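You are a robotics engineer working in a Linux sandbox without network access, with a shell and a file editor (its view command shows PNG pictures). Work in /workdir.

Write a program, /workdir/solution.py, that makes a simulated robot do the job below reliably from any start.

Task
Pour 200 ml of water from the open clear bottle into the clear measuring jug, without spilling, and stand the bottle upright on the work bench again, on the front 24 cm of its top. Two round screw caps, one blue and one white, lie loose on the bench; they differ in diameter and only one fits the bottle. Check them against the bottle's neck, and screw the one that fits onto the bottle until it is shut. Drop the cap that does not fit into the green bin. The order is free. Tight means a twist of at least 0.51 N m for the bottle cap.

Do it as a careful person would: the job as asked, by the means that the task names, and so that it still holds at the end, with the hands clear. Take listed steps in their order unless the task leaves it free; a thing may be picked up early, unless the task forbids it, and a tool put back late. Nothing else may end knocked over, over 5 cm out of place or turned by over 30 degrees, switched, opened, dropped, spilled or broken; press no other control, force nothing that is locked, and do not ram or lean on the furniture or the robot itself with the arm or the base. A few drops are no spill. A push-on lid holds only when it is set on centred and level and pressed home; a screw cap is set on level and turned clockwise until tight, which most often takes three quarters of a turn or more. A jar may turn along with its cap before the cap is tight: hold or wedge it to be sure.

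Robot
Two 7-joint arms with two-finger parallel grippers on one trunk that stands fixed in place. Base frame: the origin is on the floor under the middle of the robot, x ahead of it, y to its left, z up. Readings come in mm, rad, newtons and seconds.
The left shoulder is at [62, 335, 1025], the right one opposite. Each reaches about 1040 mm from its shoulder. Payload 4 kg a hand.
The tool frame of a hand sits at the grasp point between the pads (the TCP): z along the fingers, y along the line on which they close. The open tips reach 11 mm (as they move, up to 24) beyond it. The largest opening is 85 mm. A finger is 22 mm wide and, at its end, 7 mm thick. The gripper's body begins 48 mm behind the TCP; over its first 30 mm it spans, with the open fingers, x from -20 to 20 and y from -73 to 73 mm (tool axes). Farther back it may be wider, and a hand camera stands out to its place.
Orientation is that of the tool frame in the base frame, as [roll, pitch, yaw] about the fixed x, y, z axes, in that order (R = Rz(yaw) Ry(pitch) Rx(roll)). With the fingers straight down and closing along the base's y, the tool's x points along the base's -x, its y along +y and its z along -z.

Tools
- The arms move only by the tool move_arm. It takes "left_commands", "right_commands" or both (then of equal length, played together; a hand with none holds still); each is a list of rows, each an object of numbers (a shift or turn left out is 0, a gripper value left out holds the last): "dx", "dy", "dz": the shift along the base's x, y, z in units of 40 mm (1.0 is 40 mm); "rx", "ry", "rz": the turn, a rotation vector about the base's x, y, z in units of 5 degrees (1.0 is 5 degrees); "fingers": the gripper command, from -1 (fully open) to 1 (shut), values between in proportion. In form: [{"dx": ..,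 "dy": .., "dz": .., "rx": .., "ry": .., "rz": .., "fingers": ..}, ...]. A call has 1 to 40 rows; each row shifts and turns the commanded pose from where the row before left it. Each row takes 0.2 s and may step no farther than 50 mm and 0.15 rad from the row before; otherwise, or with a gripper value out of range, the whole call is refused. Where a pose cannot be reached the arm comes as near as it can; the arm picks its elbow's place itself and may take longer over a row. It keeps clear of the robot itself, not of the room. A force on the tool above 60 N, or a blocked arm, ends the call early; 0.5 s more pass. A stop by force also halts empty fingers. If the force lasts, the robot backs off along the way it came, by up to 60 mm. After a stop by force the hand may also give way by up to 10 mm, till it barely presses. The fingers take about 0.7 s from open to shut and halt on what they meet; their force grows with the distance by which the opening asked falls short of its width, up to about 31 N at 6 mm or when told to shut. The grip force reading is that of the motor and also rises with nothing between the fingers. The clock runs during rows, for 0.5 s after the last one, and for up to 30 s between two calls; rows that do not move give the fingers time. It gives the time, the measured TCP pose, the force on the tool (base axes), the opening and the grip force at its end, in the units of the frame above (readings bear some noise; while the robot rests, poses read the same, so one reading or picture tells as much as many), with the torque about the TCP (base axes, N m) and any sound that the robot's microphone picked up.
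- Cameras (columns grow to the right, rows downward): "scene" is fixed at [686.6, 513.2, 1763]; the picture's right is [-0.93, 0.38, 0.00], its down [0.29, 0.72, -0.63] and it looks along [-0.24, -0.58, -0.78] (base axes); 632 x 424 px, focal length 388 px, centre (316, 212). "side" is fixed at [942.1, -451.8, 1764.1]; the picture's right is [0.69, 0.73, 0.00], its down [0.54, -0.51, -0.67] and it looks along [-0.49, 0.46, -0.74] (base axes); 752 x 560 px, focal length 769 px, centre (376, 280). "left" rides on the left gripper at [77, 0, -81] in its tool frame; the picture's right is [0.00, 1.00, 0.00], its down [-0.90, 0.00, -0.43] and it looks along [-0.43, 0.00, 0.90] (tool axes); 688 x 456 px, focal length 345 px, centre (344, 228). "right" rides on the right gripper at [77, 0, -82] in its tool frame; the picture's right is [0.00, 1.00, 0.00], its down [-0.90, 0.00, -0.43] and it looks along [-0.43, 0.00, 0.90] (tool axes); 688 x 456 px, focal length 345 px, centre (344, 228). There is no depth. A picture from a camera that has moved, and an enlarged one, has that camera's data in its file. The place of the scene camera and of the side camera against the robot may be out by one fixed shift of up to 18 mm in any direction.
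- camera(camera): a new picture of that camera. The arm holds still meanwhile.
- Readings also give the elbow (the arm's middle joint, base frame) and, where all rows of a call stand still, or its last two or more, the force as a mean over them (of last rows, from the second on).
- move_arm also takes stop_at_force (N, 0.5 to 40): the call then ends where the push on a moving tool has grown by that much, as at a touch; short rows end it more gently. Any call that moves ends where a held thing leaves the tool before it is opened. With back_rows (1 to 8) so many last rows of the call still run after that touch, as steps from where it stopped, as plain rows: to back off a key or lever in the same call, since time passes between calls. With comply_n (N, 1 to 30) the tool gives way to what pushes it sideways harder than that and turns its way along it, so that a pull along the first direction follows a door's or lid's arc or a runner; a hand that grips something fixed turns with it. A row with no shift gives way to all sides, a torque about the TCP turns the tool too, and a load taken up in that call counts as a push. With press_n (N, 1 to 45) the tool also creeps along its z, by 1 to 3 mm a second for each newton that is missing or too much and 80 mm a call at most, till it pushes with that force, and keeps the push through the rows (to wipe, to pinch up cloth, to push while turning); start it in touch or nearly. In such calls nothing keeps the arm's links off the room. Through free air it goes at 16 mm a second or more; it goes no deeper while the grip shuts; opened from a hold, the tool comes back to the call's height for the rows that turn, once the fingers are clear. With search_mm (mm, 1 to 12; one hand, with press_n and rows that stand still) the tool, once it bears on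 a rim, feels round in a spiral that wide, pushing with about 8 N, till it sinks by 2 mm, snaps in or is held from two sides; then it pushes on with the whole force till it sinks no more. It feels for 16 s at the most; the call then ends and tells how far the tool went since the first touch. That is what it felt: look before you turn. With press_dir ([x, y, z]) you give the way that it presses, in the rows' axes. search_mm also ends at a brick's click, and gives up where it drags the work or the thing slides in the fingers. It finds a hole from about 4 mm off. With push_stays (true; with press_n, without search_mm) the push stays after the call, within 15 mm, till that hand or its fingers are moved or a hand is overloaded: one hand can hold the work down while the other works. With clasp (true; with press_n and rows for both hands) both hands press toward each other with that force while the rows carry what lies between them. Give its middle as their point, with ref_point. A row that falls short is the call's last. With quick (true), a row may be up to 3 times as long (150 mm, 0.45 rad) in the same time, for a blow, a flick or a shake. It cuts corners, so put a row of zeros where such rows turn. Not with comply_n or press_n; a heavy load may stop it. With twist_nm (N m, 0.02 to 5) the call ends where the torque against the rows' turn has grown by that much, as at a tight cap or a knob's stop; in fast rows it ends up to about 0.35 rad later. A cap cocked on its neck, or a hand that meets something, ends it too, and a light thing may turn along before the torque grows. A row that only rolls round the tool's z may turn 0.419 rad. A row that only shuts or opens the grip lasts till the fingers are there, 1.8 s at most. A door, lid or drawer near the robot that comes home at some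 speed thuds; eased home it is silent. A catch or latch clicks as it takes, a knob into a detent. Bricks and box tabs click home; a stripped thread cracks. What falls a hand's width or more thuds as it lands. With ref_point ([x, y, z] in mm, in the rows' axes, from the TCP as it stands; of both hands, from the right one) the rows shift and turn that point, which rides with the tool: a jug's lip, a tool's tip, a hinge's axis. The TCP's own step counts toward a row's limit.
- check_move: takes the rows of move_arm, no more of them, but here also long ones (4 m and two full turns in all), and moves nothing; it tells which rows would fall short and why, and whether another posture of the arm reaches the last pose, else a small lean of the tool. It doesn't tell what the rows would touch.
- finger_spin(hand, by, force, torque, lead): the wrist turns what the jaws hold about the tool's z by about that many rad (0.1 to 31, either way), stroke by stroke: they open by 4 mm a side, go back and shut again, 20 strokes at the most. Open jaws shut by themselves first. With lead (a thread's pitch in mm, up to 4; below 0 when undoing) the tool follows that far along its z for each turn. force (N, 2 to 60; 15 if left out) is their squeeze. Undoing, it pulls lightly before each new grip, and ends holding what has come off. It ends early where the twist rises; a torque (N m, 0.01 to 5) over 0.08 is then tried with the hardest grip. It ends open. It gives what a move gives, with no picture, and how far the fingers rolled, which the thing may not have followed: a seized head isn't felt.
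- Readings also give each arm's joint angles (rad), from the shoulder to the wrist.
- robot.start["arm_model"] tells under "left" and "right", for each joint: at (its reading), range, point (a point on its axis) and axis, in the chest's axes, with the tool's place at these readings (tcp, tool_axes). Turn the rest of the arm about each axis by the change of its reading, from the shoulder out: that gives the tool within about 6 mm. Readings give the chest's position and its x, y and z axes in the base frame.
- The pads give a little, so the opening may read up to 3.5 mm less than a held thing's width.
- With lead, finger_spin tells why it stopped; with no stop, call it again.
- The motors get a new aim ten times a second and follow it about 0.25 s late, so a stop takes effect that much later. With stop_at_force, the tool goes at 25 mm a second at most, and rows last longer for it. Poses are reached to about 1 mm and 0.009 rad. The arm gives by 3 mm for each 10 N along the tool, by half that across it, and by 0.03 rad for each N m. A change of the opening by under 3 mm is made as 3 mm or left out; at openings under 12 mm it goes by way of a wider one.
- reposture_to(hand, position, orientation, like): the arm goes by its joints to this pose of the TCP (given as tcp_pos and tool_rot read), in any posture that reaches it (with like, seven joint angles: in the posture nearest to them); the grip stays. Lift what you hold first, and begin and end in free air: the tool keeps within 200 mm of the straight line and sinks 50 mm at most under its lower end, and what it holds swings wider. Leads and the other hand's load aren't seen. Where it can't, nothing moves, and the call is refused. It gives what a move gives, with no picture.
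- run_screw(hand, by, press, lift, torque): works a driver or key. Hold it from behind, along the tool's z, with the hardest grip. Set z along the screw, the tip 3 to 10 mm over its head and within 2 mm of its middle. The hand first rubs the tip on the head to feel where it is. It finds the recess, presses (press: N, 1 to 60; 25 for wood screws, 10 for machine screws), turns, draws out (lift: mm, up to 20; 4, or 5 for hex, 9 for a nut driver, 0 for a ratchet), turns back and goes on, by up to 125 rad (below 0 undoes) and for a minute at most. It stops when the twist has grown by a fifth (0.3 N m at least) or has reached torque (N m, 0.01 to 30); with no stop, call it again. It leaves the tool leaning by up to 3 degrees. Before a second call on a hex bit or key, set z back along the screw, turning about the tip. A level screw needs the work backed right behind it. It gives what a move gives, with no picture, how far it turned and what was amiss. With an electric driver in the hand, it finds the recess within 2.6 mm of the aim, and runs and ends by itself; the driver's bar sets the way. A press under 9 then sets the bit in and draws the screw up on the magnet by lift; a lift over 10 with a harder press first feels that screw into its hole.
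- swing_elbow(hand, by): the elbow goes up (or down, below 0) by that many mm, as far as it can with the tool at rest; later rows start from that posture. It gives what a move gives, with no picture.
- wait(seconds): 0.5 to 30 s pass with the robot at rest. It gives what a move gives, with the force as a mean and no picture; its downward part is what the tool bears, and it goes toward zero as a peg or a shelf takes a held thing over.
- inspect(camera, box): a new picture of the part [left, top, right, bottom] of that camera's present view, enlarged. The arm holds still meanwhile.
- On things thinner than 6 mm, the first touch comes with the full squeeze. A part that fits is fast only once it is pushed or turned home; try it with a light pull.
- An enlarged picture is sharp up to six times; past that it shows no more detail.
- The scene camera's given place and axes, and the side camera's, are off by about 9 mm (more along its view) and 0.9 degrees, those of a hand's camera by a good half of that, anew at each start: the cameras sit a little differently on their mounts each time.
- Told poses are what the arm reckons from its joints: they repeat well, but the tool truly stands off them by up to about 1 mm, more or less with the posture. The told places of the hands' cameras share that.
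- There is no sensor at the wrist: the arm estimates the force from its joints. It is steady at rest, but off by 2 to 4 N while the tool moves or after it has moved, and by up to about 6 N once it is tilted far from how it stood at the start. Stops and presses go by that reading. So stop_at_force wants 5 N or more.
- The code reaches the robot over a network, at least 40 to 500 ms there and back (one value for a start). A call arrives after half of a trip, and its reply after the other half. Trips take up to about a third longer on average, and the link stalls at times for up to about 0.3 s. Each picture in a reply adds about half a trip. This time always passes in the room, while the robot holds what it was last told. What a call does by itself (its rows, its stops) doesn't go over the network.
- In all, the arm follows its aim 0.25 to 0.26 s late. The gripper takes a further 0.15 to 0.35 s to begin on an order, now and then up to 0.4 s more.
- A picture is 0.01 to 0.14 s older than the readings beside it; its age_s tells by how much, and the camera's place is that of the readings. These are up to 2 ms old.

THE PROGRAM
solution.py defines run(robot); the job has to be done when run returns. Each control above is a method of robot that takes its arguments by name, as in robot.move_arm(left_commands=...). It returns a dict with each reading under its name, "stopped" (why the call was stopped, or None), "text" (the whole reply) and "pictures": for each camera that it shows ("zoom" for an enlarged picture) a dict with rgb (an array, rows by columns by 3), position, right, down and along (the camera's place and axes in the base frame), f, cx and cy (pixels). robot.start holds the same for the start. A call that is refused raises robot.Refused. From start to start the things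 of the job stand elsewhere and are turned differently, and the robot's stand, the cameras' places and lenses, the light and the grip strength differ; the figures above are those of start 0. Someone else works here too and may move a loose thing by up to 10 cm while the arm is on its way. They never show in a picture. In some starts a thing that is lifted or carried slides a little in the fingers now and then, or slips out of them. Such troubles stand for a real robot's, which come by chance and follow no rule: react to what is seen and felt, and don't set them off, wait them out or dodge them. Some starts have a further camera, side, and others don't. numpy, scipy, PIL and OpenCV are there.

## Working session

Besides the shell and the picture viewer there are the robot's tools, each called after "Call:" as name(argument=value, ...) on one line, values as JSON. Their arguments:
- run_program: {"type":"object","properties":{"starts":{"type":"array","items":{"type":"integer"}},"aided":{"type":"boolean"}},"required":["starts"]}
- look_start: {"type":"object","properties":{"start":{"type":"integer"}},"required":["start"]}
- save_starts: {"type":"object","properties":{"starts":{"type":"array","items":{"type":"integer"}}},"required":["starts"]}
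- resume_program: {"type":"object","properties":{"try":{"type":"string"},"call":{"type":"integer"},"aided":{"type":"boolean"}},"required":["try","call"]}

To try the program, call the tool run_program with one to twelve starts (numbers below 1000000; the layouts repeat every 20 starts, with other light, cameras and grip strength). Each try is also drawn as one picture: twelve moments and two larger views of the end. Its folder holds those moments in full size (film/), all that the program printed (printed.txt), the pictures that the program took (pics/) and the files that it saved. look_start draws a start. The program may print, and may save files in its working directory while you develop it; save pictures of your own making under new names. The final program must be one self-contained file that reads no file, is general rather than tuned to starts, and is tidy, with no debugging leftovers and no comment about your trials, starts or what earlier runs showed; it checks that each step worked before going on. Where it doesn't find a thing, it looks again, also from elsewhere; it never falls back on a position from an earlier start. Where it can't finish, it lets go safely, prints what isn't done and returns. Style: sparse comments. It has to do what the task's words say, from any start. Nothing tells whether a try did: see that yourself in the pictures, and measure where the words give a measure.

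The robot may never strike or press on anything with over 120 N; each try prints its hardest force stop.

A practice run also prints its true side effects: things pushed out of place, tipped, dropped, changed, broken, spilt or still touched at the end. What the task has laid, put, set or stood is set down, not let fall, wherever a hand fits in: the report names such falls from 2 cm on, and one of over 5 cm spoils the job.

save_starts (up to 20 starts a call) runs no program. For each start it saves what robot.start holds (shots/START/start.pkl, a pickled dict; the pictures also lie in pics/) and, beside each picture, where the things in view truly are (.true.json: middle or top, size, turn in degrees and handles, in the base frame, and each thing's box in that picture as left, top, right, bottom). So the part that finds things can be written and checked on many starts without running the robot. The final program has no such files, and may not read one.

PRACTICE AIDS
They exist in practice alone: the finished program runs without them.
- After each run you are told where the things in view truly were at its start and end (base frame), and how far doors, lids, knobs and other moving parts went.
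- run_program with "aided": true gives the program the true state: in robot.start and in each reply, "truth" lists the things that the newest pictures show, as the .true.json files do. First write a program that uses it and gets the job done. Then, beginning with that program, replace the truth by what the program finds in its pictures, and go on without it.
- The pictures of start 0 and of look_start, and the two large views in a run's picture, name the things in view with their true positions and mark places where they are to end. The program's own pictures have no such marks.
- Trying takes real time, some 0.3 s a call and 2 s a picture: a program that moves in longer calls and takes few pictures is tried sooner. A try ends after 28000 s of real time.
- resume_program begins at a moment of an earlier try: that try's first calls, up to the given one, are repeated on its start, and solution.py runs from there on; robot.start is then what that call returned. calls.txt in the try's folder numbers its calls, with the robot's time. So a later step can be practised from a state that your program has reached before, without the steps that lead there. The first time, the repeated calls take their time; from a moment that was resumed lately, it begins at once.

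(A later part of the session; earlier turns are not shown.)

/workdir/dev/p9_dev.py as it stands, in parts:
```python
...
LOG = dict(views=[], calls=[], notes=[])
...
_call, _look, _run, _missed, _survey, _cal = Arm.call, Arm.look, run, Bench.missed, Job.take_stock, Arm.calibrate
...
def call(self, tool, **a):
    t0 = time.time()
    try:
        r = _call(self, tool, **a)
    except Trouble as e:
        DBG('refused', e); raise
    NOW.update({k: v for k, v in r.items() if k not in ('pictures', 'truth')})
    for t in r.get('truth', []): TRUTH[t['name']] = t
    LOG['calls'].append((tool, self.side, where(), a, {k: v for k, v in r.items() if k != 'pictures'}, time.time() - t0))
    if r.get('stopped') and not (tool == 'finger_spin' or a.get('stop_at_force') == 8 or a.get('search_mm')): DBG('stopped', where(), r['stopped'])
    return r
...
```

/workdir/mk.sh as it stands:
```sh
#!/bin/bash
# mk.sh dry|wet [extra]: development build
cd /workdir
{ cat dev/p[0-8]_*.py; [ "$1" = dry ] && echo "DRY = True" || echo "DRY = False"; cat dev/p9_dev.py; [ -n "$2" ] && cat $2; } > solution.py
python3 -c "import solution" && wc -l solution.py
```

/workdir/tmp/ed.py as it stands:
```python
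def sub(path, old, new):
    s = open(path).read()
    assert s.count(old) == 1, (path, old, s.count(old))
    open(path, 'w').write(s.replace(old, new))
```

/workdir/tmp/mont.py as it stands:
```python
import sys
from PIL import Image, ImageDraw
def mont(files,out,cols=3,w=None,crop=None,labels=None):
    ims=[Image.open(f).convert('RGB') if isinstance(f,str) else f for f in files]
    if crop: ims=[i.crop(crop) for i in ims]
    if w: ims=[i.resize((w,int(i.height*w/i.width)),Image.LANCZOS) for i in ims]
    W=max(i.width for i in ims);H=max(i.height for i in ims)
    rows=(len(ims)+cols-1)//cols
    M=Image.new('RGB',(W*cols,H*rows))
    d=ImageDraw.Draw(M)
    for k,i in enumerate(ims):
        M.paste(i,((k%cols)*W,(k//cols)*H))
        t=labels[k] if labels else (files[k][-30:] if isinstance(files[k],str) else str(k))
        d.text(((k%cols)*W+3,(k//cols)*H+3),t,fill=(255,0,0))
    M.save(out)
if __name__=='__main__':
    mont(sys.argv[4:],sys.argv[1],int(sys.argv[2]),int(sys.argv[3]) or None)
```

```bash
cd /workdir; cat -n dev/p4_job.py | sed -n 1,290p
```

```text
     1	
     2	
     3	# ---------------------------------------------------------------- the job
     4	
     5	class Job:
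     6	    def __init__(self, robot):
     7	        readings = dict(robot.start)
     8	        self.left, self.right = self.arms = [Arm(robot, side, readings) for side in ('left', 'right')]
     9	        self.bench = Bench(np.array([600, -30, self.left.shoulder[2] - 145]))
    10	        self.fitting = self.spare = self.trouble = None
    11	        self.poured = 0.0
    12	
    13	    # Looking
    14	
    15	    def views_round(self, arm, target):
    16	        views = [arm.look()]
    17	        for side in (-110, -40, 40, 110):
    18	            path = arm.route([arm.vantage(target, bearing(target - arm.shoulder) + side * arm.mirror)])
    19	            if path:
    20	                arm.follow(path, exact=False)
    21	                views.append(arm.look())
    22	        arm.park()
    23	        if not arm.calibrated:
    24	            arm.calibrate(views)
    25	        return views
    26	
    27	    def survey(self, missed=None):
    28	        """Looks over the bench, and again from elsewhere while a thing is lost; returns the views and what stays lost."""
    29	        bench, all_views = self.bench, []
    30	        unseen = [thing for thing in bench.things if thing not in (self.left.load, bench.bottle.cap)]
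    31	        lost = [thing for thing in unseen if thing.foot is None or thing is missed]
    32	        for x, y in ((-60, 190), (30, 130), (-110, 440)):
    33	            views = []
    34	            for arm in self.arms:
    35	                if arm.load is None:
    36	                    arm.adopt('down')
    37	                    views += self.views_round(arm, bench.middle + [x, y * arm.mirror, 0])
    38	            all_views += views
    39	            unseen = lost = [thing for thing in unseen if not bench.find(thing, views, thing in lost) and thing in lost]
    40	            if not lost:
    41	                break
    42	        return all_views, lost
    43	
    44	    def take_stock(self):
    45	        """Finds everything and checks the caps against the neck: the one that fits is as wide as the neck's collar."""
    46	        views, unseen = self.survey()
    47	        if unseen:
    48	            raise Trouble('not found: ' + ', '.join(thing.name for thing in unseen))
    49	        self.bench.measure(views)
    50	        collar = self.bench.bottle.collar_radius(views)
    51	        self.fitting, self.spare = sorted(self.bench.caps, key=lambda cap: abs(cap.radii[0] - collar))
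    52	        print(f'The collar of the neck is {2 * collar:.0f} mm wide: the {self.fitting.name} '
    53	              f'({2 * self.fitting.radii[0]:.0f} mm) fits, the {self.spare.name} ({2 * self.spare.radii[0]:.0f} mm) does not.')
    54	
    55	    def confirm(self, view, thing):
    56	        if self.bench.missed(view, [thing]):
    57	            raise Missing(thing)
    58	
    59	    def withdraw(self):
    60	        """Parks the hands; the one that has reached farther across goes first."""
    61	        for arm in sorted(self.arms, key=lambda arm: arm.pose.p[1] * arm.mirror):
    62	            arm.leave(self.bench.ceiling)
    63	            arm.park()
    64	
    65	    # Getting to things
    66	
    67	    def plan(self, arm, options, skip):
    68	        """The clearest and cheapest of the options (cost, pose, run-up): a path to above it, and the way down."""
    69	        bench, rated = self.bench, []
    70	        for cost, pose, run_up in sorted(options, key=lambda option: option[0]):
    71	            if sum(total < cost for total, _ in rated) > 5:
    72	                break
    73	            near = pose.back(run_up)
    74	            if arm.strain(pose) or arm.strain(near):
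    75	                continue
    76	            way = [arm.lifted(near, bench.ceiling), near, pose]
    77	            down, inward = arm.sweep(way[0], near), arm.sweep(near, pose)
    78	            gap = min(bench.gap(down), bench.gap(inward, skip))
    79	            if gap > 3:
    80	                crowding = max(0, 25 - gap) ** 2 / 8 + max(0, 15 - bench.gear_gap(np.r_[down, inward]))
    81	                rated.append((cost + crowding, way))
    82	        for _ in range(2):
    83	            for _, way in sorted(rated, key=lambda item: item[0])[:12]:
    84	                path = arm.route(way)
    85	                if path:
    86	                    return path, way
    87	            arm.park()
    88	        raise Trouble(f'the {arm.side} hand has no clear way')
    89	
    90	    def approach(self, arm, thing, options, skip=None):
    91	        """Brings the hand to one of the options' poses at the thing, looking before every step; returns the last view."""
    92	        bench = self.bench
    93	        if thing.foot is None:
    94	            raise Trouble(f'the {thing.name} is not found')
    95	        for _ in range(3):
    96	            path, (high, near, pose) = self.plan(arm, options(), skip)
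    97	            arm.follow(path)
    98	            planned, views = thing.foot, []
    99	            for step in high.line_to(near, 80) + (near.line_to(pose, 55) if norm(pose.p - near.p) else []):
   100	                view = arm.look()
   101	                missed = bench.missed(view, [thing, bench.bottle, bench.jug, bench.bin])
   102	                if missed:
   103	                    break
   104	                if bench.locates(view, thing):
   105	                    views.append(view)
   106	                    thing.foot = thing.refine(views, thing.foot)[0]
   107	                arm.enter(step.shifted(thing.foot - planned))
   108	            else:
   109	                return view
   110	            if not missed.search([view], area(missed.foot, 130, 2.5)):
   111	                break
   112	            DBG('found nearby', missed.name, missed.foot)
   113	            arm.leave(bench.ceiling)
   114	        raise Missing(missed)
   115	
   116	    def let_go(self, arm, opening=-1):
   117	        arm.load.foot = np.r_[arm.carried.p[:2], self.bench.z]
   118	        arm.load = None
   119	        arm.fingers(opening)
   120	
   121	    def free_spots(self):
   122	        """Places on the front strip with room for both hands to work on the bottle, each with its cost."""
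   123	        bench = self.bench
   124	        for x, y in itertools.product((80, 110, 140, 170), range(100, 381, 20)):
   125	            spot = np.array([bench.edge + x, y, bench.z])
   126	            room = min(thing.gap(spot + 8 * UP) for thing in bench.standing)
   127	            if room > BOTTLE_R + 20 and not self.left.strain(Pose(spot + 270 * UP, aim(0, 90))):
   128	                yield max(0, 140 - room) + abs(x - 110) / 5 + abs(y - 260) / 8, spot
   129	
   130	    def set_down(self):
   131	        """Stands what the left hand holds on a free spot and backs off."""
   132	        arm = self.left
   133	        best = -75 if arm.posture == 'level' else 60
   134	        options = [(cost + abs(turn) / 3, arm.holding(Pose(spot + 45 * UP, turned(best + turn))), 0)
   135	                   for cost, spot in self.free_spots() for turn in span(60, 15)]
   136	        path, (_, low, _) = self.plan(arm, options, None)
   137	        arm.follow(path)
   138	        arm.enter(low)
   139	        if not arm.touch_down(60):
   140	            raise Trouble(f'the {arm.load.name} did not meet the bench')
   141	        DBG('touch', arm.carried.p)
   142	        arm.follow([arm.pose.shifted(0.5 * UP)])
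   143	        self.let_go(arm)
   144	        arm.way_out = []
   145	        arm.follow([arm.pose.back(90)], mm=25)
   146	
   147	    # The bottle and the jug
   148	
   149	    def grasps_of_bottle(self, best, height, run_ups):
   150	        grip = self.bench.bottle.foot + height * UP
   151	        for turn, dip, run_up in itertools.product(span(48, 8), (10, 18), run_ups):
   152	            yield abs(turn) / 3 + 2 * (dip - 10) + (run_ups[0] - run_up) / 10, Pose(grip, aim(best + turn, dip)), run_up
   153	
   154	    def take_bottle(self):
   155	        arm, bottle = self.left, self.bench.bottle
   156	        arm.adopt('level')
   157	        self.approach(arm, bottle, lambda: self.grasps_of_bottle(-65, 96, (100, 75)), bottle)
   158	        arm.take(bottle)
   159	        arm.way_out = []
   160	        arm.follow([arm.pose.shifted(15 * UP)], mm=8)
   161	        arm.leave(self.bench.ceiling)
   162	        arm.follow_slide(arm.look())
   163	
   164	    def face_jug(self):
   165	        """Brings the right camera low down in front of the jug."""
   166	        arm, jug = self.right, self.bench.jug
   167	        arm.adopt('down')
   168	
   169	        def options():
   170	            for heading, distance in itertools.product(range(20, 111, 10), (265, 245)):
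   171	                R = aim(heading, 43, 180)
   172	                eye = jug.foot + 95 * UP - distance * toward(heading)
   173	                yield abs(heading - 50) / 3 + (265 - distance) / 2, Pose(eye - R @ arm.mount.p, R), 0
   174	
   175	        self.approach(arm, jug, options)
   176	
   177	    def pouring_poses(self, heading):
   178	        """The tool's pose at each tilt of the bottle, with its lip over the jug and as low as is safe."""
   179	        arm, jug = self.left, self.bench.jug
   180	        lip = np.array([0, -NECK_R, BOTTLE_H])
   181	
   182	        def pose(tilt, height):
   183	            R = turned(tilt, toward(heading)) @ turned(heading)
   184	            return arm.holding(Pose(jug.foot + 25 * toward(heading + 90) + height * UP - R @ lip, R))
   185	
   186	        def clear(tilt, height):
   187	            body = pose(tilt, height).place(arm.body)
   188	            return min(self.bench.gap(body), self.bench.gear_gap(body)) > 20
   189	
   190	        tilts = range(0, 111, 10)
   191	        heights = [next((height for height in range(JUG_H + 40, 420, 5) if clear(tilt, height)), 420) for tilt in tilts]
   192	        return lambda tilt: pose(tilt, np.interp(tilt, tilts, heights))
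   193	
   194	    def over_jug(self):
   195	        """Carries the bottle over the jug and tilts it, though not so far that it runs."""
   196	        arm = self.left
   197	        for heading in (-30, -45, -60, -15, -75, 0):
   198	            pose = self.pouring_poses(heading)
   199	            way = [arm.lifted(pose(tilt), self.bench.ceiling) for tilt in (0, 20, 40, 55)]
   200	            if arm.reaches(way + [pose(tilt) for tilt in (60, 70, 80, 90, 98)]):
   201	                arm.follow(way[:1])
   202	                arm.way_out = way[:-1]
   203	                arm.follow(way[1:])
   204	                return pose
   205	        raise Trouble('the bottle cannot be tilted over the jug')
   206	
   207	    def pour(self):
   208	        bench, left, right = self.bench, self.left, self.right
   209	        if self.poured > 25:
   210	            raise Trouble(f'only about {self.poured:.0f} ml were poured')
   211	        if left.load is None:
   212	            self.face_jug()
   213	            self.take_bottle()
   214	        if not right.way_out:
   215	            self.face_jug()
   216	        pose = self.over_jug()
   217	        left.follow_slide(left.look())
   218	        view = right.look()
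   219	        self.confirm(view, bench.jug)
   220	        left.way_out.append(left.pose)
   221	        left.follow([pose(60), pose(66)], mm=12, rad=0.04)
   222	        box = view.box_round(bench.jug.foot + np.concatenate([circle(52, 0), circle(55, 55)]))
   223	        gauge = Gauge(right.look(box), bench.jug.foot)
   224	        DBG('gauge', gauge.foot, gauge.fit)
   225	        if gauge.fit < 0.25:
   226	            raise Trouble('the foot of the jug is not clear to see')
   227	        self.run_water(pose, lambda: gauge.read(right.look(box, settle=False)))
   228	        left.follow([pose(70), pose(60)], rad=0.05)
   229	        left.leave(bench.ceiling)
   230	        print(f'Poured {self.poured:.0f} ml.')
   231	
   232	    def run_water(self, pose, read):
   233	        """Tilts in steps. What a step sets free runs out with a lag, so that is counted as pending."""
   234	        arm, ml_per_degree, lag = self.left, 21.5, 3.0
   235	        tilt, pending = 66.0, 0.0
   236	        for _ in range(4):
   237	            while self.poured < WANTED_ML - 8 and tilt < 100:
   238	                began = arm.readings['time_s']
   239	                step = np.clip(0.7 * (WANTED_ML + 7 - self.poured - pending) / ml_per_degree, 0, 2)
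   240	                tilt, pending = tilt + step, pending + step * ml_per_degree
   241	                arm.follow([pose(tilt)], rad=0.02)
   242	                seen = read()
   243	                run_out = pending * (1 - np.exp((began - arm.readings['time_s']) / lag))
   244	                pending -= run_out
   245	                rise = seen - self.poured
   246	                if self.poured > 25:
   247	                    rise = run_out if rise < -10 else np.clip((rise + run_out) / 2, run_out / 3, run_out + 15)
   248	                self.poured += min(rise, 80)
   249	                DBG('pour', round(tilt, 2), round(self.poured), round(pending), round(seen), arm.readings['time_s'])
   250	            arm.follow([pose(tilt - 8)], rad=0.05)
   251	            arm.call('wait', seconds=2.5)
   252	            self.poured = read()
   253	            DBG('still', self.poured)
   254	            if self.poured > WANTED_ML - 8 or tilt >= 100:
   255	                break
   256	            arm.follow([pose(tilt)], rad=0.02)
   257	
   258	    def stand_bottle(self):
   259	        bench, arm = self.bench, self.left
   260	        if arm.load is not bench.bottle:
   261	            if bench.bottle.foot is None:
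   262	                raise Trouble('the bottle is not to be seen')
   263	            if BOTTLE_R < bench.bottle.foot[0] - bench.edge < FRONT_STRIP - BOTTLE_R:
   264	                return
   265	            self.take_bottle()
   266	        arm.follow_slide(arm.look())
   267	        self.set_down()
   268	        self.confirm(arm.look(), bench.bottle)
   269	        self.withdraw()
   270	
   271	    # The caps
   272	
   273	    def take_cap(self, cap, leans):
   274	        arm = self.left
   275	        if arm.load:
   276	            raise Trouble(f'the left hand still holds the {arm.load.name}')
   277	        arm.adopt('down')
   278	
   279	        def options():
   280	            outward = bearing(cap.foot - arm.shoulder)
   281	            for turn, lean in itertools.product(span(150, 15), leans):
   282	                yield abs(turn - 30) / 15 + abs(lean), Pose(cap.foot, turned(outward + turn)) @ cap.grasp(lean), 90
   283	
   284	        self.approach(arm, cap, options, cap)
   285	        arm.take(cap)
   286	        arm.leave(self.bench.ceiling)
   287	
   288	    def turn_over(self, cap):
   289	        """Takes the cap at a slant and stands it on its edge, then takes it anew and tips it on by another quarter."""
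   290	        arm, r, quarter = self.left, cap.width / 2, turned(-90, LEFT)
```

```bash
cd /workdir; cat -n dev/p4_job.py | sed -n 290,510p; cat tmp/lg3.py tmp/ed.py
```

```text
   290	        arm, r, quarter = self.left, cap.width / 2, turned(-90, LEFT)
   291	        self.take_cap(cap, (52,))
   292	        arm.load_pose = arm.load_pose @ Pose(np.array([r, 0, CAP_H / 2]), quarter)
   293	        self.set_down()
   294	        arm.leave(self.bench.ceiling)
   295	        tipped = Pose(cap.foot, turned(arm.heading)) @ Pose(np.array([CAP_H / 2, 0, r]), quarter)
   296	        path, (_, near, pose) = self.plan(arm, [(0, tipped @ cap.grasp(-38), 90)], cap)
   297	        arm.follow(path)
   298	        arm.enter(near)
   299	        arm.enter(pose)
   300	        arm.take(cap)
   301	        arm.load_pose = cap.grasp(-38).inverse
   302	        arm.leave(self.bench.ceiling)
   303	        self.set_down()
   304	        arm.leave(self.bench.ceiling)
   305	
   306	    def fetch_fitting_cap(self):
   307	        arm, cap = self.left, self.fitting
   308	        for _ in range(3):
   309	            self.take_cap(cap, (0, 8, -8, 16, -16))
   310	            view = arm.look()
   311	            arm.follow_slide(view)
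   312	            if not cap.open_side_up(view.within(arm.carried)):
   313	                return
   314	            self.set_down()
   315	            arm.leave(self.bench.ceiling)
   316	            self.turn_over(cap)
   317	        raise Trouble(f'the {cap.name} stays open side up')
   318	
   319	    def at_neck(self, height, heading):
   320	        """The left hand's pose for a cap on the bottle's axis, with its lower edge at this height."""
   321	        foot = self.bench.bottle.foot + height * UP
   322	        if self.left.load:
   323	            return self.left.holding(Pose(foot, turned(heading)))
   324	        return Pose(foot, turned(heading)) @ Cap.grasp(0)
   325	
   326	    def over_neck(self):
   327	        arm, bottle = self.left, self.bench.bottle
   328	
   329	        def options():
   330	            for turn in span(120, 15):
   331	                heading = bearing(bottle.foot - arm.shoulder) + turn
   332	                swing = abs((heading - arm.heading + 180) % 360 - 180)
   333	                yield abs(turn - 45) / 15 + swing / 30, self.at_neck(BOTTLE_H + 75, heading), 0
   334	
   335	        self.approach(arm, bottle, options, bottle)
   336	
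   337	    def watch_neck(self):
   338	        """Follows the bottle from the left hand above it; returns the view."""
   339	        bottle, view = self.bench.bottle, self.left.look()
   340	        self.confirm(view, bottle)
   341	        if self.bench.locates(view, bottle):
   342	            bottle.foot = bottle.refine([view], bottle.foot)[0]
   343	        return view
   344	
   345	    def hold_bottle(self):
   346	        arm, bottle = self.right, self.bench.bottle
   347	        path, (_, near, pose) = self.plan(arm, self.grasps_of_bottle(65, 85, (170,)), bottle)
   348	        arm.follow(path)
   349	        for step in (near, pose.back(60), pose):
   350	            self.watch_neck()
   351	            arm.enter(step)
   352	        arm.grip(bottle)
   353	
   354	    def seat_cap(self):
   355	        """Lowers the cap until it has sunk over the neck; where it bears on the rim, the hand feels round."""
   356	        arm, bottle, cap = self.left, self.bench.bottle, self.fitting
   357	
   358	        def sunk():
   359	            return arm.carried.p[2] < bottle.foot[2] + SEAT_Z + 4
   360	
   361	        for _ in range(3):
   362	            arm.follow_slide(self.watch_neck())
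   363	            DBG('neck', bottle.foot, arm.load_pose.p)
   364	            arm.enter(self.at_neck(BOTTLE_H + 7, arm.heading))
   365	            touched = arm.touch_down(22)
   366	            DBG('seat', touched, arm.carried.p - bottle.foot)
   367	            if touched and not sunk():
   368	                reply = arm.push([{}] * 3, press_n=10, search_mm=4)
   369	                DBG('felt', arm.carried.p - bottle.foot, reply['stopped'], reply['text'][-200:])
   370	            if touched and sunk() and arm.grips(cap):
   371	                bottle.cap, arm.load = cap, None
   372	                return
   373	            arm.follow([arm.way_out.pop()])
   374	        raise Trouble('the cap does not go over the neck')
   375	
   376	    def cap_on_neck(self):
   377	        """Finds the cap between the open fingers; returns how far it leans, in degrees."""
   378	        bottle, cap, view = self.bench.bottle, self.fitting, self.left.look()
   379	        foot, score = bottle.refine([view], bottle.foot)
   380	        if score < cap.LEAST:
   381	            bottle.cap = None
   382	            raise Trouble('the cap is not on the neck')
   383	        top = fit_disc([view], foot + (SEAT_Z + CAP_H) * UP, cap.radii[0] - 0.2, [0, 1, 2, 4, 5])[0]
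   384	        DBG('cap on neck', score, foot - bottle.foot, top.p - bottle.foot, np.degrees(logv(top.R)), 'tcp', self.left.pose.p - bottle.foot)
   385	        bottle.foot = np.r_[top.p[:2], self.bench.z]
   386	        return np.degrees(norm(logv(top.R)))
   387	
   388	    def screw_cap(self):
   389	        """Turns the cap until it is tight, and once more to see that it goes no farther."""
   390	        arm, bottle, cap = self.left, self.bench.bottle, self.fitting
   391	        self.cap_on_neck()
   392	        arm.follow([self.at_neck(SEAT_Z, arm.heading)], mm=10)
   393	        for _ in range(4):
   394	            reply = arm.call('finger_spin', hand='left', by=8, force=25, torque=TIGHT_NM, lead=3)
   395	            DBG('spin', reply['stopped'], reply['fingers rolled'], reply['strokes'], arm.pose.p - bottle.foot, arm.reading('grip_width'))
   396	            if reply['stopped'] and reply['fingers rolled'] < 0.25:
   397	                break
   398	        else:
   399	            raise Trouble('the cap does not come tight')
   400	        if self.cap_on_neck() > 4:
   401	            arm.call('finger_spin', hand='left', by=-8, force=60, lead=-3)
   402	            if arm.grips(cap):
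   403	                bottle.cap, cap.foot = None, arm.pose.p - cap.grasp(0).p
   404	                arm.take(cap)
   405	            raise Trouble('the cap sits askew')
   406	
   407	    def shut_bottle(self):
   408	        left = self.left
   409	        self.right.adopt('level')
   410	        if self.bench.bottle.cap is None:
   411	            self.fetch_fitting_cap()
   412	        self.over_neck()
   413	        self.hold_bottle()
   414	        if left.load:
   415	            self.seat_cap()
   416	        else:
   417	            self.watch_neck()
   418	            left.enter(self.at_neck(SEAT_Z, left.heading))
   419	        left.fingers(-0.45)
   420	        left.way_out = []
   421	        self.screw_cap()
   422	        self.clear_hands()
   423	
   424	    def bin_spare_cap(self):
   425	        arm, box, cap = self.left, self.bench.bin, self.spare
   426	        if cap.foot is not None and box.from_wall(cap.foot) < 0:
   427	            return
   428	        self.take_cap(cap, span(36, 6))
   429	
   430	        def options():
   431	            outward = bearing(box.foot - arm.shoulder)
   432	            for along, turn, lean in itertools.product(span(40, 20), span(120, 15), (0, 10, 20, 30)):
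   433	                R = turned(-lean, toward(outward + 90)) @ aim(outward + turn, 90)
   434	                foot = box.foot + along * toward(box.yaw) + (15 + lean / 3) * UP
   435	                yield abs(along) / 8 + abs(turn) / 20 + lean / 3, Pose(foot - R @ arm.load_pose.p, R), 90
   436	
   437	        self.approach(arm, box, options)
   438	        self.let_go(arm, -0.5)
   439	        arm.leave(self.bench.ceiling)
   440	        arm.fingers(-1)
   441	        cap.foot, score = cap.likeliest([arm.look()], area(box.foot, 80, 2))
   442	        DBG('in bin', score, cap.foot - box.foot)
   443	        if score < cap.LEAST or box.from_wall(cap.foot) > 0:
   444	            cap.foot = None
   445	            raise Trouble(f'the {cap.name} is not seen in the bin')
   446	        arm.park()
   447	
   448	    # The whole
   449	
   450	    def clear_hands(self):
   451	        """Opens and parks the hands; a cap is set down, the bottle is kept."""
   452	        self.right.fingers(-1)
   453	        if self.left.load is None and self.left.reading('grip_width') < 58:
   454	            self.left.fingers(-0.45)
   455	        self.withdraw()
   456	        if self.left.load in self.bench.caps:
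   457	            self.set_down()
   458	            self.withdraw()
   459	        if self.left.load is None:
   460	            self.left.fingers(-1)
   461	
   462	    def empty_hands(self):
   463	        if self.left.load:
   464	            self.set_down()
   465	            self.clear_hands()
   466	
   467	    def recover(self):
   468	        """Gets the hands clear and looks over the bench. A thing that was missed but has not moved is trusted."""
   469	        self.clear_hands()
   470	        missed = self.trouble.thing
   471	        before = missed and missed.foot
   472	        lost = self.survey(missed)[1]
   473	        DBG('surveyed', [thing.name for thing in lost], [err(thing) for thing in self.bench.things])
   474	        if missed and missed not in lost and norm(missed.foot - before) < 8:
   475	            self.bench.trusted.append(missed)
   476	        self.trouble = None
   477	
   478	    def attempt(self, step, tries=5):
   479	        self.bench.trusted = []
   480	        for _ in range(tries):
   481	            try:
   482	                if self.trouble:
   483	                    self.recover()
   484	                step()
   485	                return True
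   486	            except Trouble as trouble:
   487	                print(f'Trouble: {trouble}.')
   488	                DBG('TROUBLE', step.__name__, trouble)
   489	                self.trouble = trouble
   490	        return False
   491	
   492	
   493	def run(robot):
   494	    job = Job(robot)
   495	    stand = 'standing the bottle on the front of the bench', job.stand_bottle
   496	    steps = [('pouring the water', job.pour), stand, ('shutting the bottle', job.shut_bottle), stand,
   497	             ('putting the other cap into the bin', job.bin_spare_cap)]
   498	    ready = job.attempt(job.take_stock, tries=2)
   499	    done = {name: ready and job.attempt(step) for name, step in steps}
   500	    job.attempt(job.empty_hands, tries=3)
   501	    undone = [name for name in done if not done[name]]
   502	    print('Not done: ' + '; '.join(undone) + '.' if undone else 'The job is done.')
import pickle,sys,glob,time,os,json
sys.path.insert(0,'/workdir/tmp')
from mont import mont
from PIL import Image
for f in sorted(glob.glob('/workdir/dev/p[0-8]_*.py')): exec(compile(open(f).read(),f,'exec'))
np.set_printoptions(precision=2,suppress=True,linewidth=220)
NAME={'bottle':'water bottle','jug':'measuring jug','green bin':'passed bin','blue cap':'bottle cap','white cap':'canister cap'}
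def truth(k):
    T={}
    for f in glob.glob(f'/workdir/shots/{k%20}/pics/*.true.json'):
        d=json.load(open(f))
        for t in (d if isinstance(d,list) else d.get('things',d)): T[t['name']]=t
    return T
def foot_of(T,name):
    t=T[NAME[name]]; return np.r_[t['centre'][:2],880]-(14.5*toward(t['yaw']) if name=='jug' else 0)
def im(v,flip=False):
    a=v.rgb if hasattr(v,'rgb') else v
    return Image.fromarray(np.ascontiguousarray(np.clip(a[::-1,::-1] if flip else a,0,255).astype('uint8')))
def draw(v,curves,scale=1,flip=False,box=None,col=(255,0,0)):
    a=np.clip(v.rgb,0,255).astype('uint8'); o=np.zeros(2)
    if box is not None: box=np.array(box).astype(int); a=a[box[1]:box[3],box[0]:box[2]]; o=np.array(box[:2])
    a=cv2.resize(a,None,fx=scale,fy=scale,interpolation=cv2.INTER_CUBIC)
    for c in curves:
        for u in (v.project(c).reshape(-1,2)+.5-o)*scale-.5:
            if abs(u).max()<1e4: cv2.circle(a,tuple(np.round(u).astype(int).tolist()),1,col,-1)
    return im(a,flip)
def load(run):
    d=pickle.load(open(f'/workdir/runs/{run}/log.pkl','rb')); vs=[]
    for e in d['views']:
        v=View(e['picture'],Pose(*e['eye'])); v.tag,v.side,v.truth,v.now,v.zoom=e['tag'],e['side'],e['truth'],e['now'],e['zoom']; vs.append(v)
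    return vs,d['calls']
def tool(now,s): return Pose(np.array(now[s+'_tcp_pos']),Rot.from_euler('xyz',now[s+'_tool_rot']).as_matrix())
def sub(path, old, new):
    s = open(path).read()
    assert s.count(old) == 1, (path, old, s.count(old))
    open(path, 'w').write(s.replace(old, new))
```

```bash
cd /workdir; python3 - <<'E'
import sys; sys.path.insert(0,'tmp')
from ed import sub
sub('dev/p9_dev.py', """    t0 = time.time()
    try:
        r = _call(self, tool, **a)""", """    t0 = time.time()
    if len(LOG['calls']) > 650: raise RuntimeError('call budget')
    try:
        r = _call(self, tool, **a)""")
E
./mk.sh wet; ls runs | tail -12; cat runs/014*/notes.txt | cut -c1-200 | head -80
```

```text
1396 solution.py
013_start1
013_start12
013_start13
013_start14
013_start4
013_start6
013_start8
013_start9
014_start13
014_start15
014_start16
014_start17
36.6 #40 survey 880.02 327.0 bottle [ 0.1 -0.1] jug [ 0. -0.] green bin [-1.3 -1. ] blue cap [ 0.1 -0.1] white cap [-0.2  0.2] 26 180.0 [20.6, 23.9]
100.2 #62 touch [437.5 339.5 880.1]
148.9 #89 touch [437.4 339.7 880. ]
189.1 #103 touch [437.3 339.8 880.9]
195.8 #109 flipped white cap [437.3 339.8 880. ] {'name': 'canister cap', 'centre': [437.0, 340.0, 888.0], 'size': [48.0, 48.0, 16.0], 'yaw': 67.0, 'tilt': 180, 'foot_top_z': [880.0, 896.0]}
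237.0 #131 touch [407.  180.5 879.8]
286.2 #158 touch [407.5 180.7 880.2]
326.4 #172 touch [407.3 180.3 883.1]
333.5 #178 flipped blue cap [407.3 180.  880. ] {'name': 'bottle cap', 'centre': [407.0, 180.0, 888.0], 'size': [42.0, 42.0, 16.0], 'yaw': 58.0, 'tilt': 180, 'foot_top_z': [880.0, 896.0]}
387.2 #234 surveyed [] [array([536.1,  72.9, 880. ]), array([ 504.7, -197.1,  880. ]), array([679.1, 249.7, 880. ]), array([406.7, 179.8, 880. ]), array([440.1, 340.8, 880. ])]
413.1 #241 MISSED attempt/pour/pour/face_jug/approach jug 1.0 0.05 err [ 32.9 -77.8] view 43
413.1 #241 TROUBLE pour the jug is not seen where it was
464.0 #291 surveyed [] [array([535.9,  72.9, 880. ]), array([ 473.8, -117.6,  880. ]), array([680.1, 249.1, 880. ]), array([407.1, 179.6, 880. ]), array([437.8, 338.8, 880. ])]
531.9 #322 bottle slide [ 2.  0. -1.] 0.71874285
539.8 #327 bottle slide [4. 0. 0.] 0.74015
544.5 #332 gauge [ 474.6 -117.2  880.5] 0.71
551.9 #336 bottle slide [2. 0. 0.] 0.71623343
566.6 #340 touch [497.7 240.  878.7]
633.7 #377 open side [0.81, 0.71, 0.57, 0.52, 0.31, 0.16, 0.22, 0.31, 0.28, 0.14]
651.0 #381 touch [407.4  99.9 877.1]
690.6 #408 TROUBLE shut_bottle the left hand has no clear way
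697.2 #419 TROUBLE shut_bottle the left hand has no clear way
703.9 #430 TROUBLE shut_bottle the left hand has no clear way
710.6 #441 TROUBLE shut_bottle the left hand has no clear way
717.6 #452 TROUBLE shut_bottle the left hand has no clear way
724.4 #463 TROUBLE stand_bottle the left hand has no clear way
731.0 #474 TROUBLE stand_bottle the left hand has no clear way
737.9 #485 TROUBLE stand_bottle the left hand has no clear way
744.6 #496 TROUBLE stand_bottle the left hand has no clear way
751.3 #507 TROUBLE stand_bottle the left hand has no clear way
758.0 #518 TROUBLE bin_spare_cap the left hand has no clear way
764.6 #529 TROUBLE bin_spare_cap the left hand has no clear way
771.4 #540 TROUBLE bin_spare_cap the left hand has no clear way
778.1 #551 TROUBLE bin_spare_cap the left hand has no clear way
784.7 #562 TROUBLE bin_spare_cap the left hand has no clear way
791.4 #573 TROUBLE empty_hands the left hand has no clear way
798.1 #584 TROUBLE empty_hands the left hand has no clear way
804.8 #595 TROUBLE empty_hands the left hand has no clear way
804.8 #595 real 2109 cpu 68 MB 240 {'wait': 186, 'check_move': 168, 'reposture_to': 64, 'inspect': 1, 'camera': 123, 'move_arm': 1492}
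44.0 #40 survey 879.06 377.0 bottle [0.3 0.3] jug [-0.2 -0.7] green bin [-0.1 -0.4] blue cap [ 0.4 -0.3] white cap [0. 0.] 120 21.04 [20.6, 23.9]
108.5 #63 stopped attempt/pour/set_down stopped in row 2 (left hand): the held thing left the tool; the commanded pose is now the measured one
108.5 #63 TROUBLE pour the white cap has slipped out of the hand
168.9 #114 surveyed [] [array([571.5, -31.7, 879.1]), array([ 583.9, -239.1,  879.1]), array([653.1, 204.8, 879.1]), array([480.6, 169.9, 879.1]), array([507.9, 238.7, 879.1])]
242.0 #145 bottle slide [-1.  0.  0.] 0.40752825
250.0 #150 bottle slide [-6.  0.  1.] 0.4220601
251.7 #152 MISSED attempt/pour/pour/confirm jug 1.0 0.26 err [2.5 5.8] view 33
251.7 #152 TROUBLE pour the jug is not seen where it was
326.4 #201 surveyed [] [None, array([ 583.9, -239.4,  879.1]), array([660.3, 168.2, 879.1]), array([771.4,  34.1, 879.1]), array([481.7, 166.5, 879.1])]
351.5 #214 bottle slide [-1.  0. -1.] 0.38602635
357.1 #219 gauge [ 584.7 -238.5  880.3] 0.64
365.0 #223 bottle slide [-6.  0.  1.] 0.3692406
381.6 #227 touch [487.6 339.4 882.7]
427.8 #250 TROUBLE shut_bottle the left hand has no clear way
502.1 #304 surveyed [] [array([487.5, 342.4, 879.1]), array([ 583.9, -238.9,  879.1]), array([653.6, 201.9, 879.1]), array([480.9, 169.9, 879.1]), array([508.1, 239.6, 879.1])]
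564.1 #326 open side [-0.13, -0.06, 0.01, 0.02, 0.0, -0.02, 0.01, 0.04, 0.04, 0.06]
597.4 #345 neck [487.5 342.2 879.1] [ 1.   0.2 24. ]
603.8 #347 seat True [  0.5   0.5 189.7]
606.4 #350 cap on neck 0.87 [-0.6  0.   0. ] [  0.    0.5 205.2] [-0.8 -1.   0. ] tcp [ -0.3  -0.2 213.6]
639.6 #352 spin the twist at the wrist rose to the torque asked for 4.43 4 [  0.7  -0.9 210.9] 61.1
653.1 #353 spin the twist at the wrist rose to the torque asked for 0.02 2 [  0.8  -0.8 211.3] 61.1
654.4 #355 cap on neck 0.76 [1.7 0.  0. ] [  0.7  -0.3 202.3] [-0.6 -0.7  0. ] tcp [  0.8  -0.8 211.3]
725.1 #398 in bin 0.95 [-9.1  7.1  0. ]
729.3 #400 real 1904 cpu 72 MB 239 {'wait': 260, 'check_move': 171, 'reposture_to': 141, 'finger_spin': 110, 'inspect': 3, 'move_arm': 970, 'camera': 167}
42.7 #40 survey 880.47 377.0 bottle [-0.7  0.3] jug [0.6 1.5] green bin [-0.9  0.3] blue cap [-1.   0.4] white cap [-0.7  0.3] 202 176.82 [20.5, 23.9]
113.0 #62 touch [486.7 300.5 880.5]
164.6 #89 touch [485.7 300.9 880.8]
205.8 #103 touch [486.2 298.8 883. ]
213.1 #109 flipped white cap [485.9 299.4 880.5] {'name': 'canister cap', 'centre': [486.0, 299.0, 888.0], 'size': [48.0, 48.0, 16.0], 'yaw': -42.0, 'tilt': 180, 'foot_top_z': [880.0, 896.0]}
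256.2 #131 touch [488.1 140.3 880.7]
308.0 #158 touch [486.4 140.5 881. ]
349.7 #172 touch [486.6 139.8 880.9]
357.2 #178 flipped blue cap [486.6 139.7 880.5] {'name': 'bottle cap', 'centre': [486.0, 139.0, 888.0], 'size': [42.0, 42.0, 16.0], 'yaw': -2.0, 'tilt': 180, 'foot_top_z': [880.0, 896.0]}
420.1 #234 surveyed [] [array([565.1, -25.9, 880.5]), array([ 580.1, -289.1,  880.5]), array([784.3, 169.9, 880.5]), array([485.4, 138.6, 880.5]), array([486.9, 296.4, 880.5])]
493.2 #265 bottle slide [0. 0. 0.] 0.3426385
501.7 #270 bottle slide [ 8.  0. -1.] 0.37000498
507.1 #275 gauge [ 579.6 -290.6  879.6] 0.55
515.2 #279 bottle slide [0. 0. 1.] 0.36491886
531.1 #283 touch [547.8 219.5 880.1]
609.6 #320 open side [0.84, 0.69, 0.53, 0.41, 0.17, 0.19, 0.31, 0.34, 0.24, 0.09]
627.5 #324 touch [456.6  99.  878.5]
```

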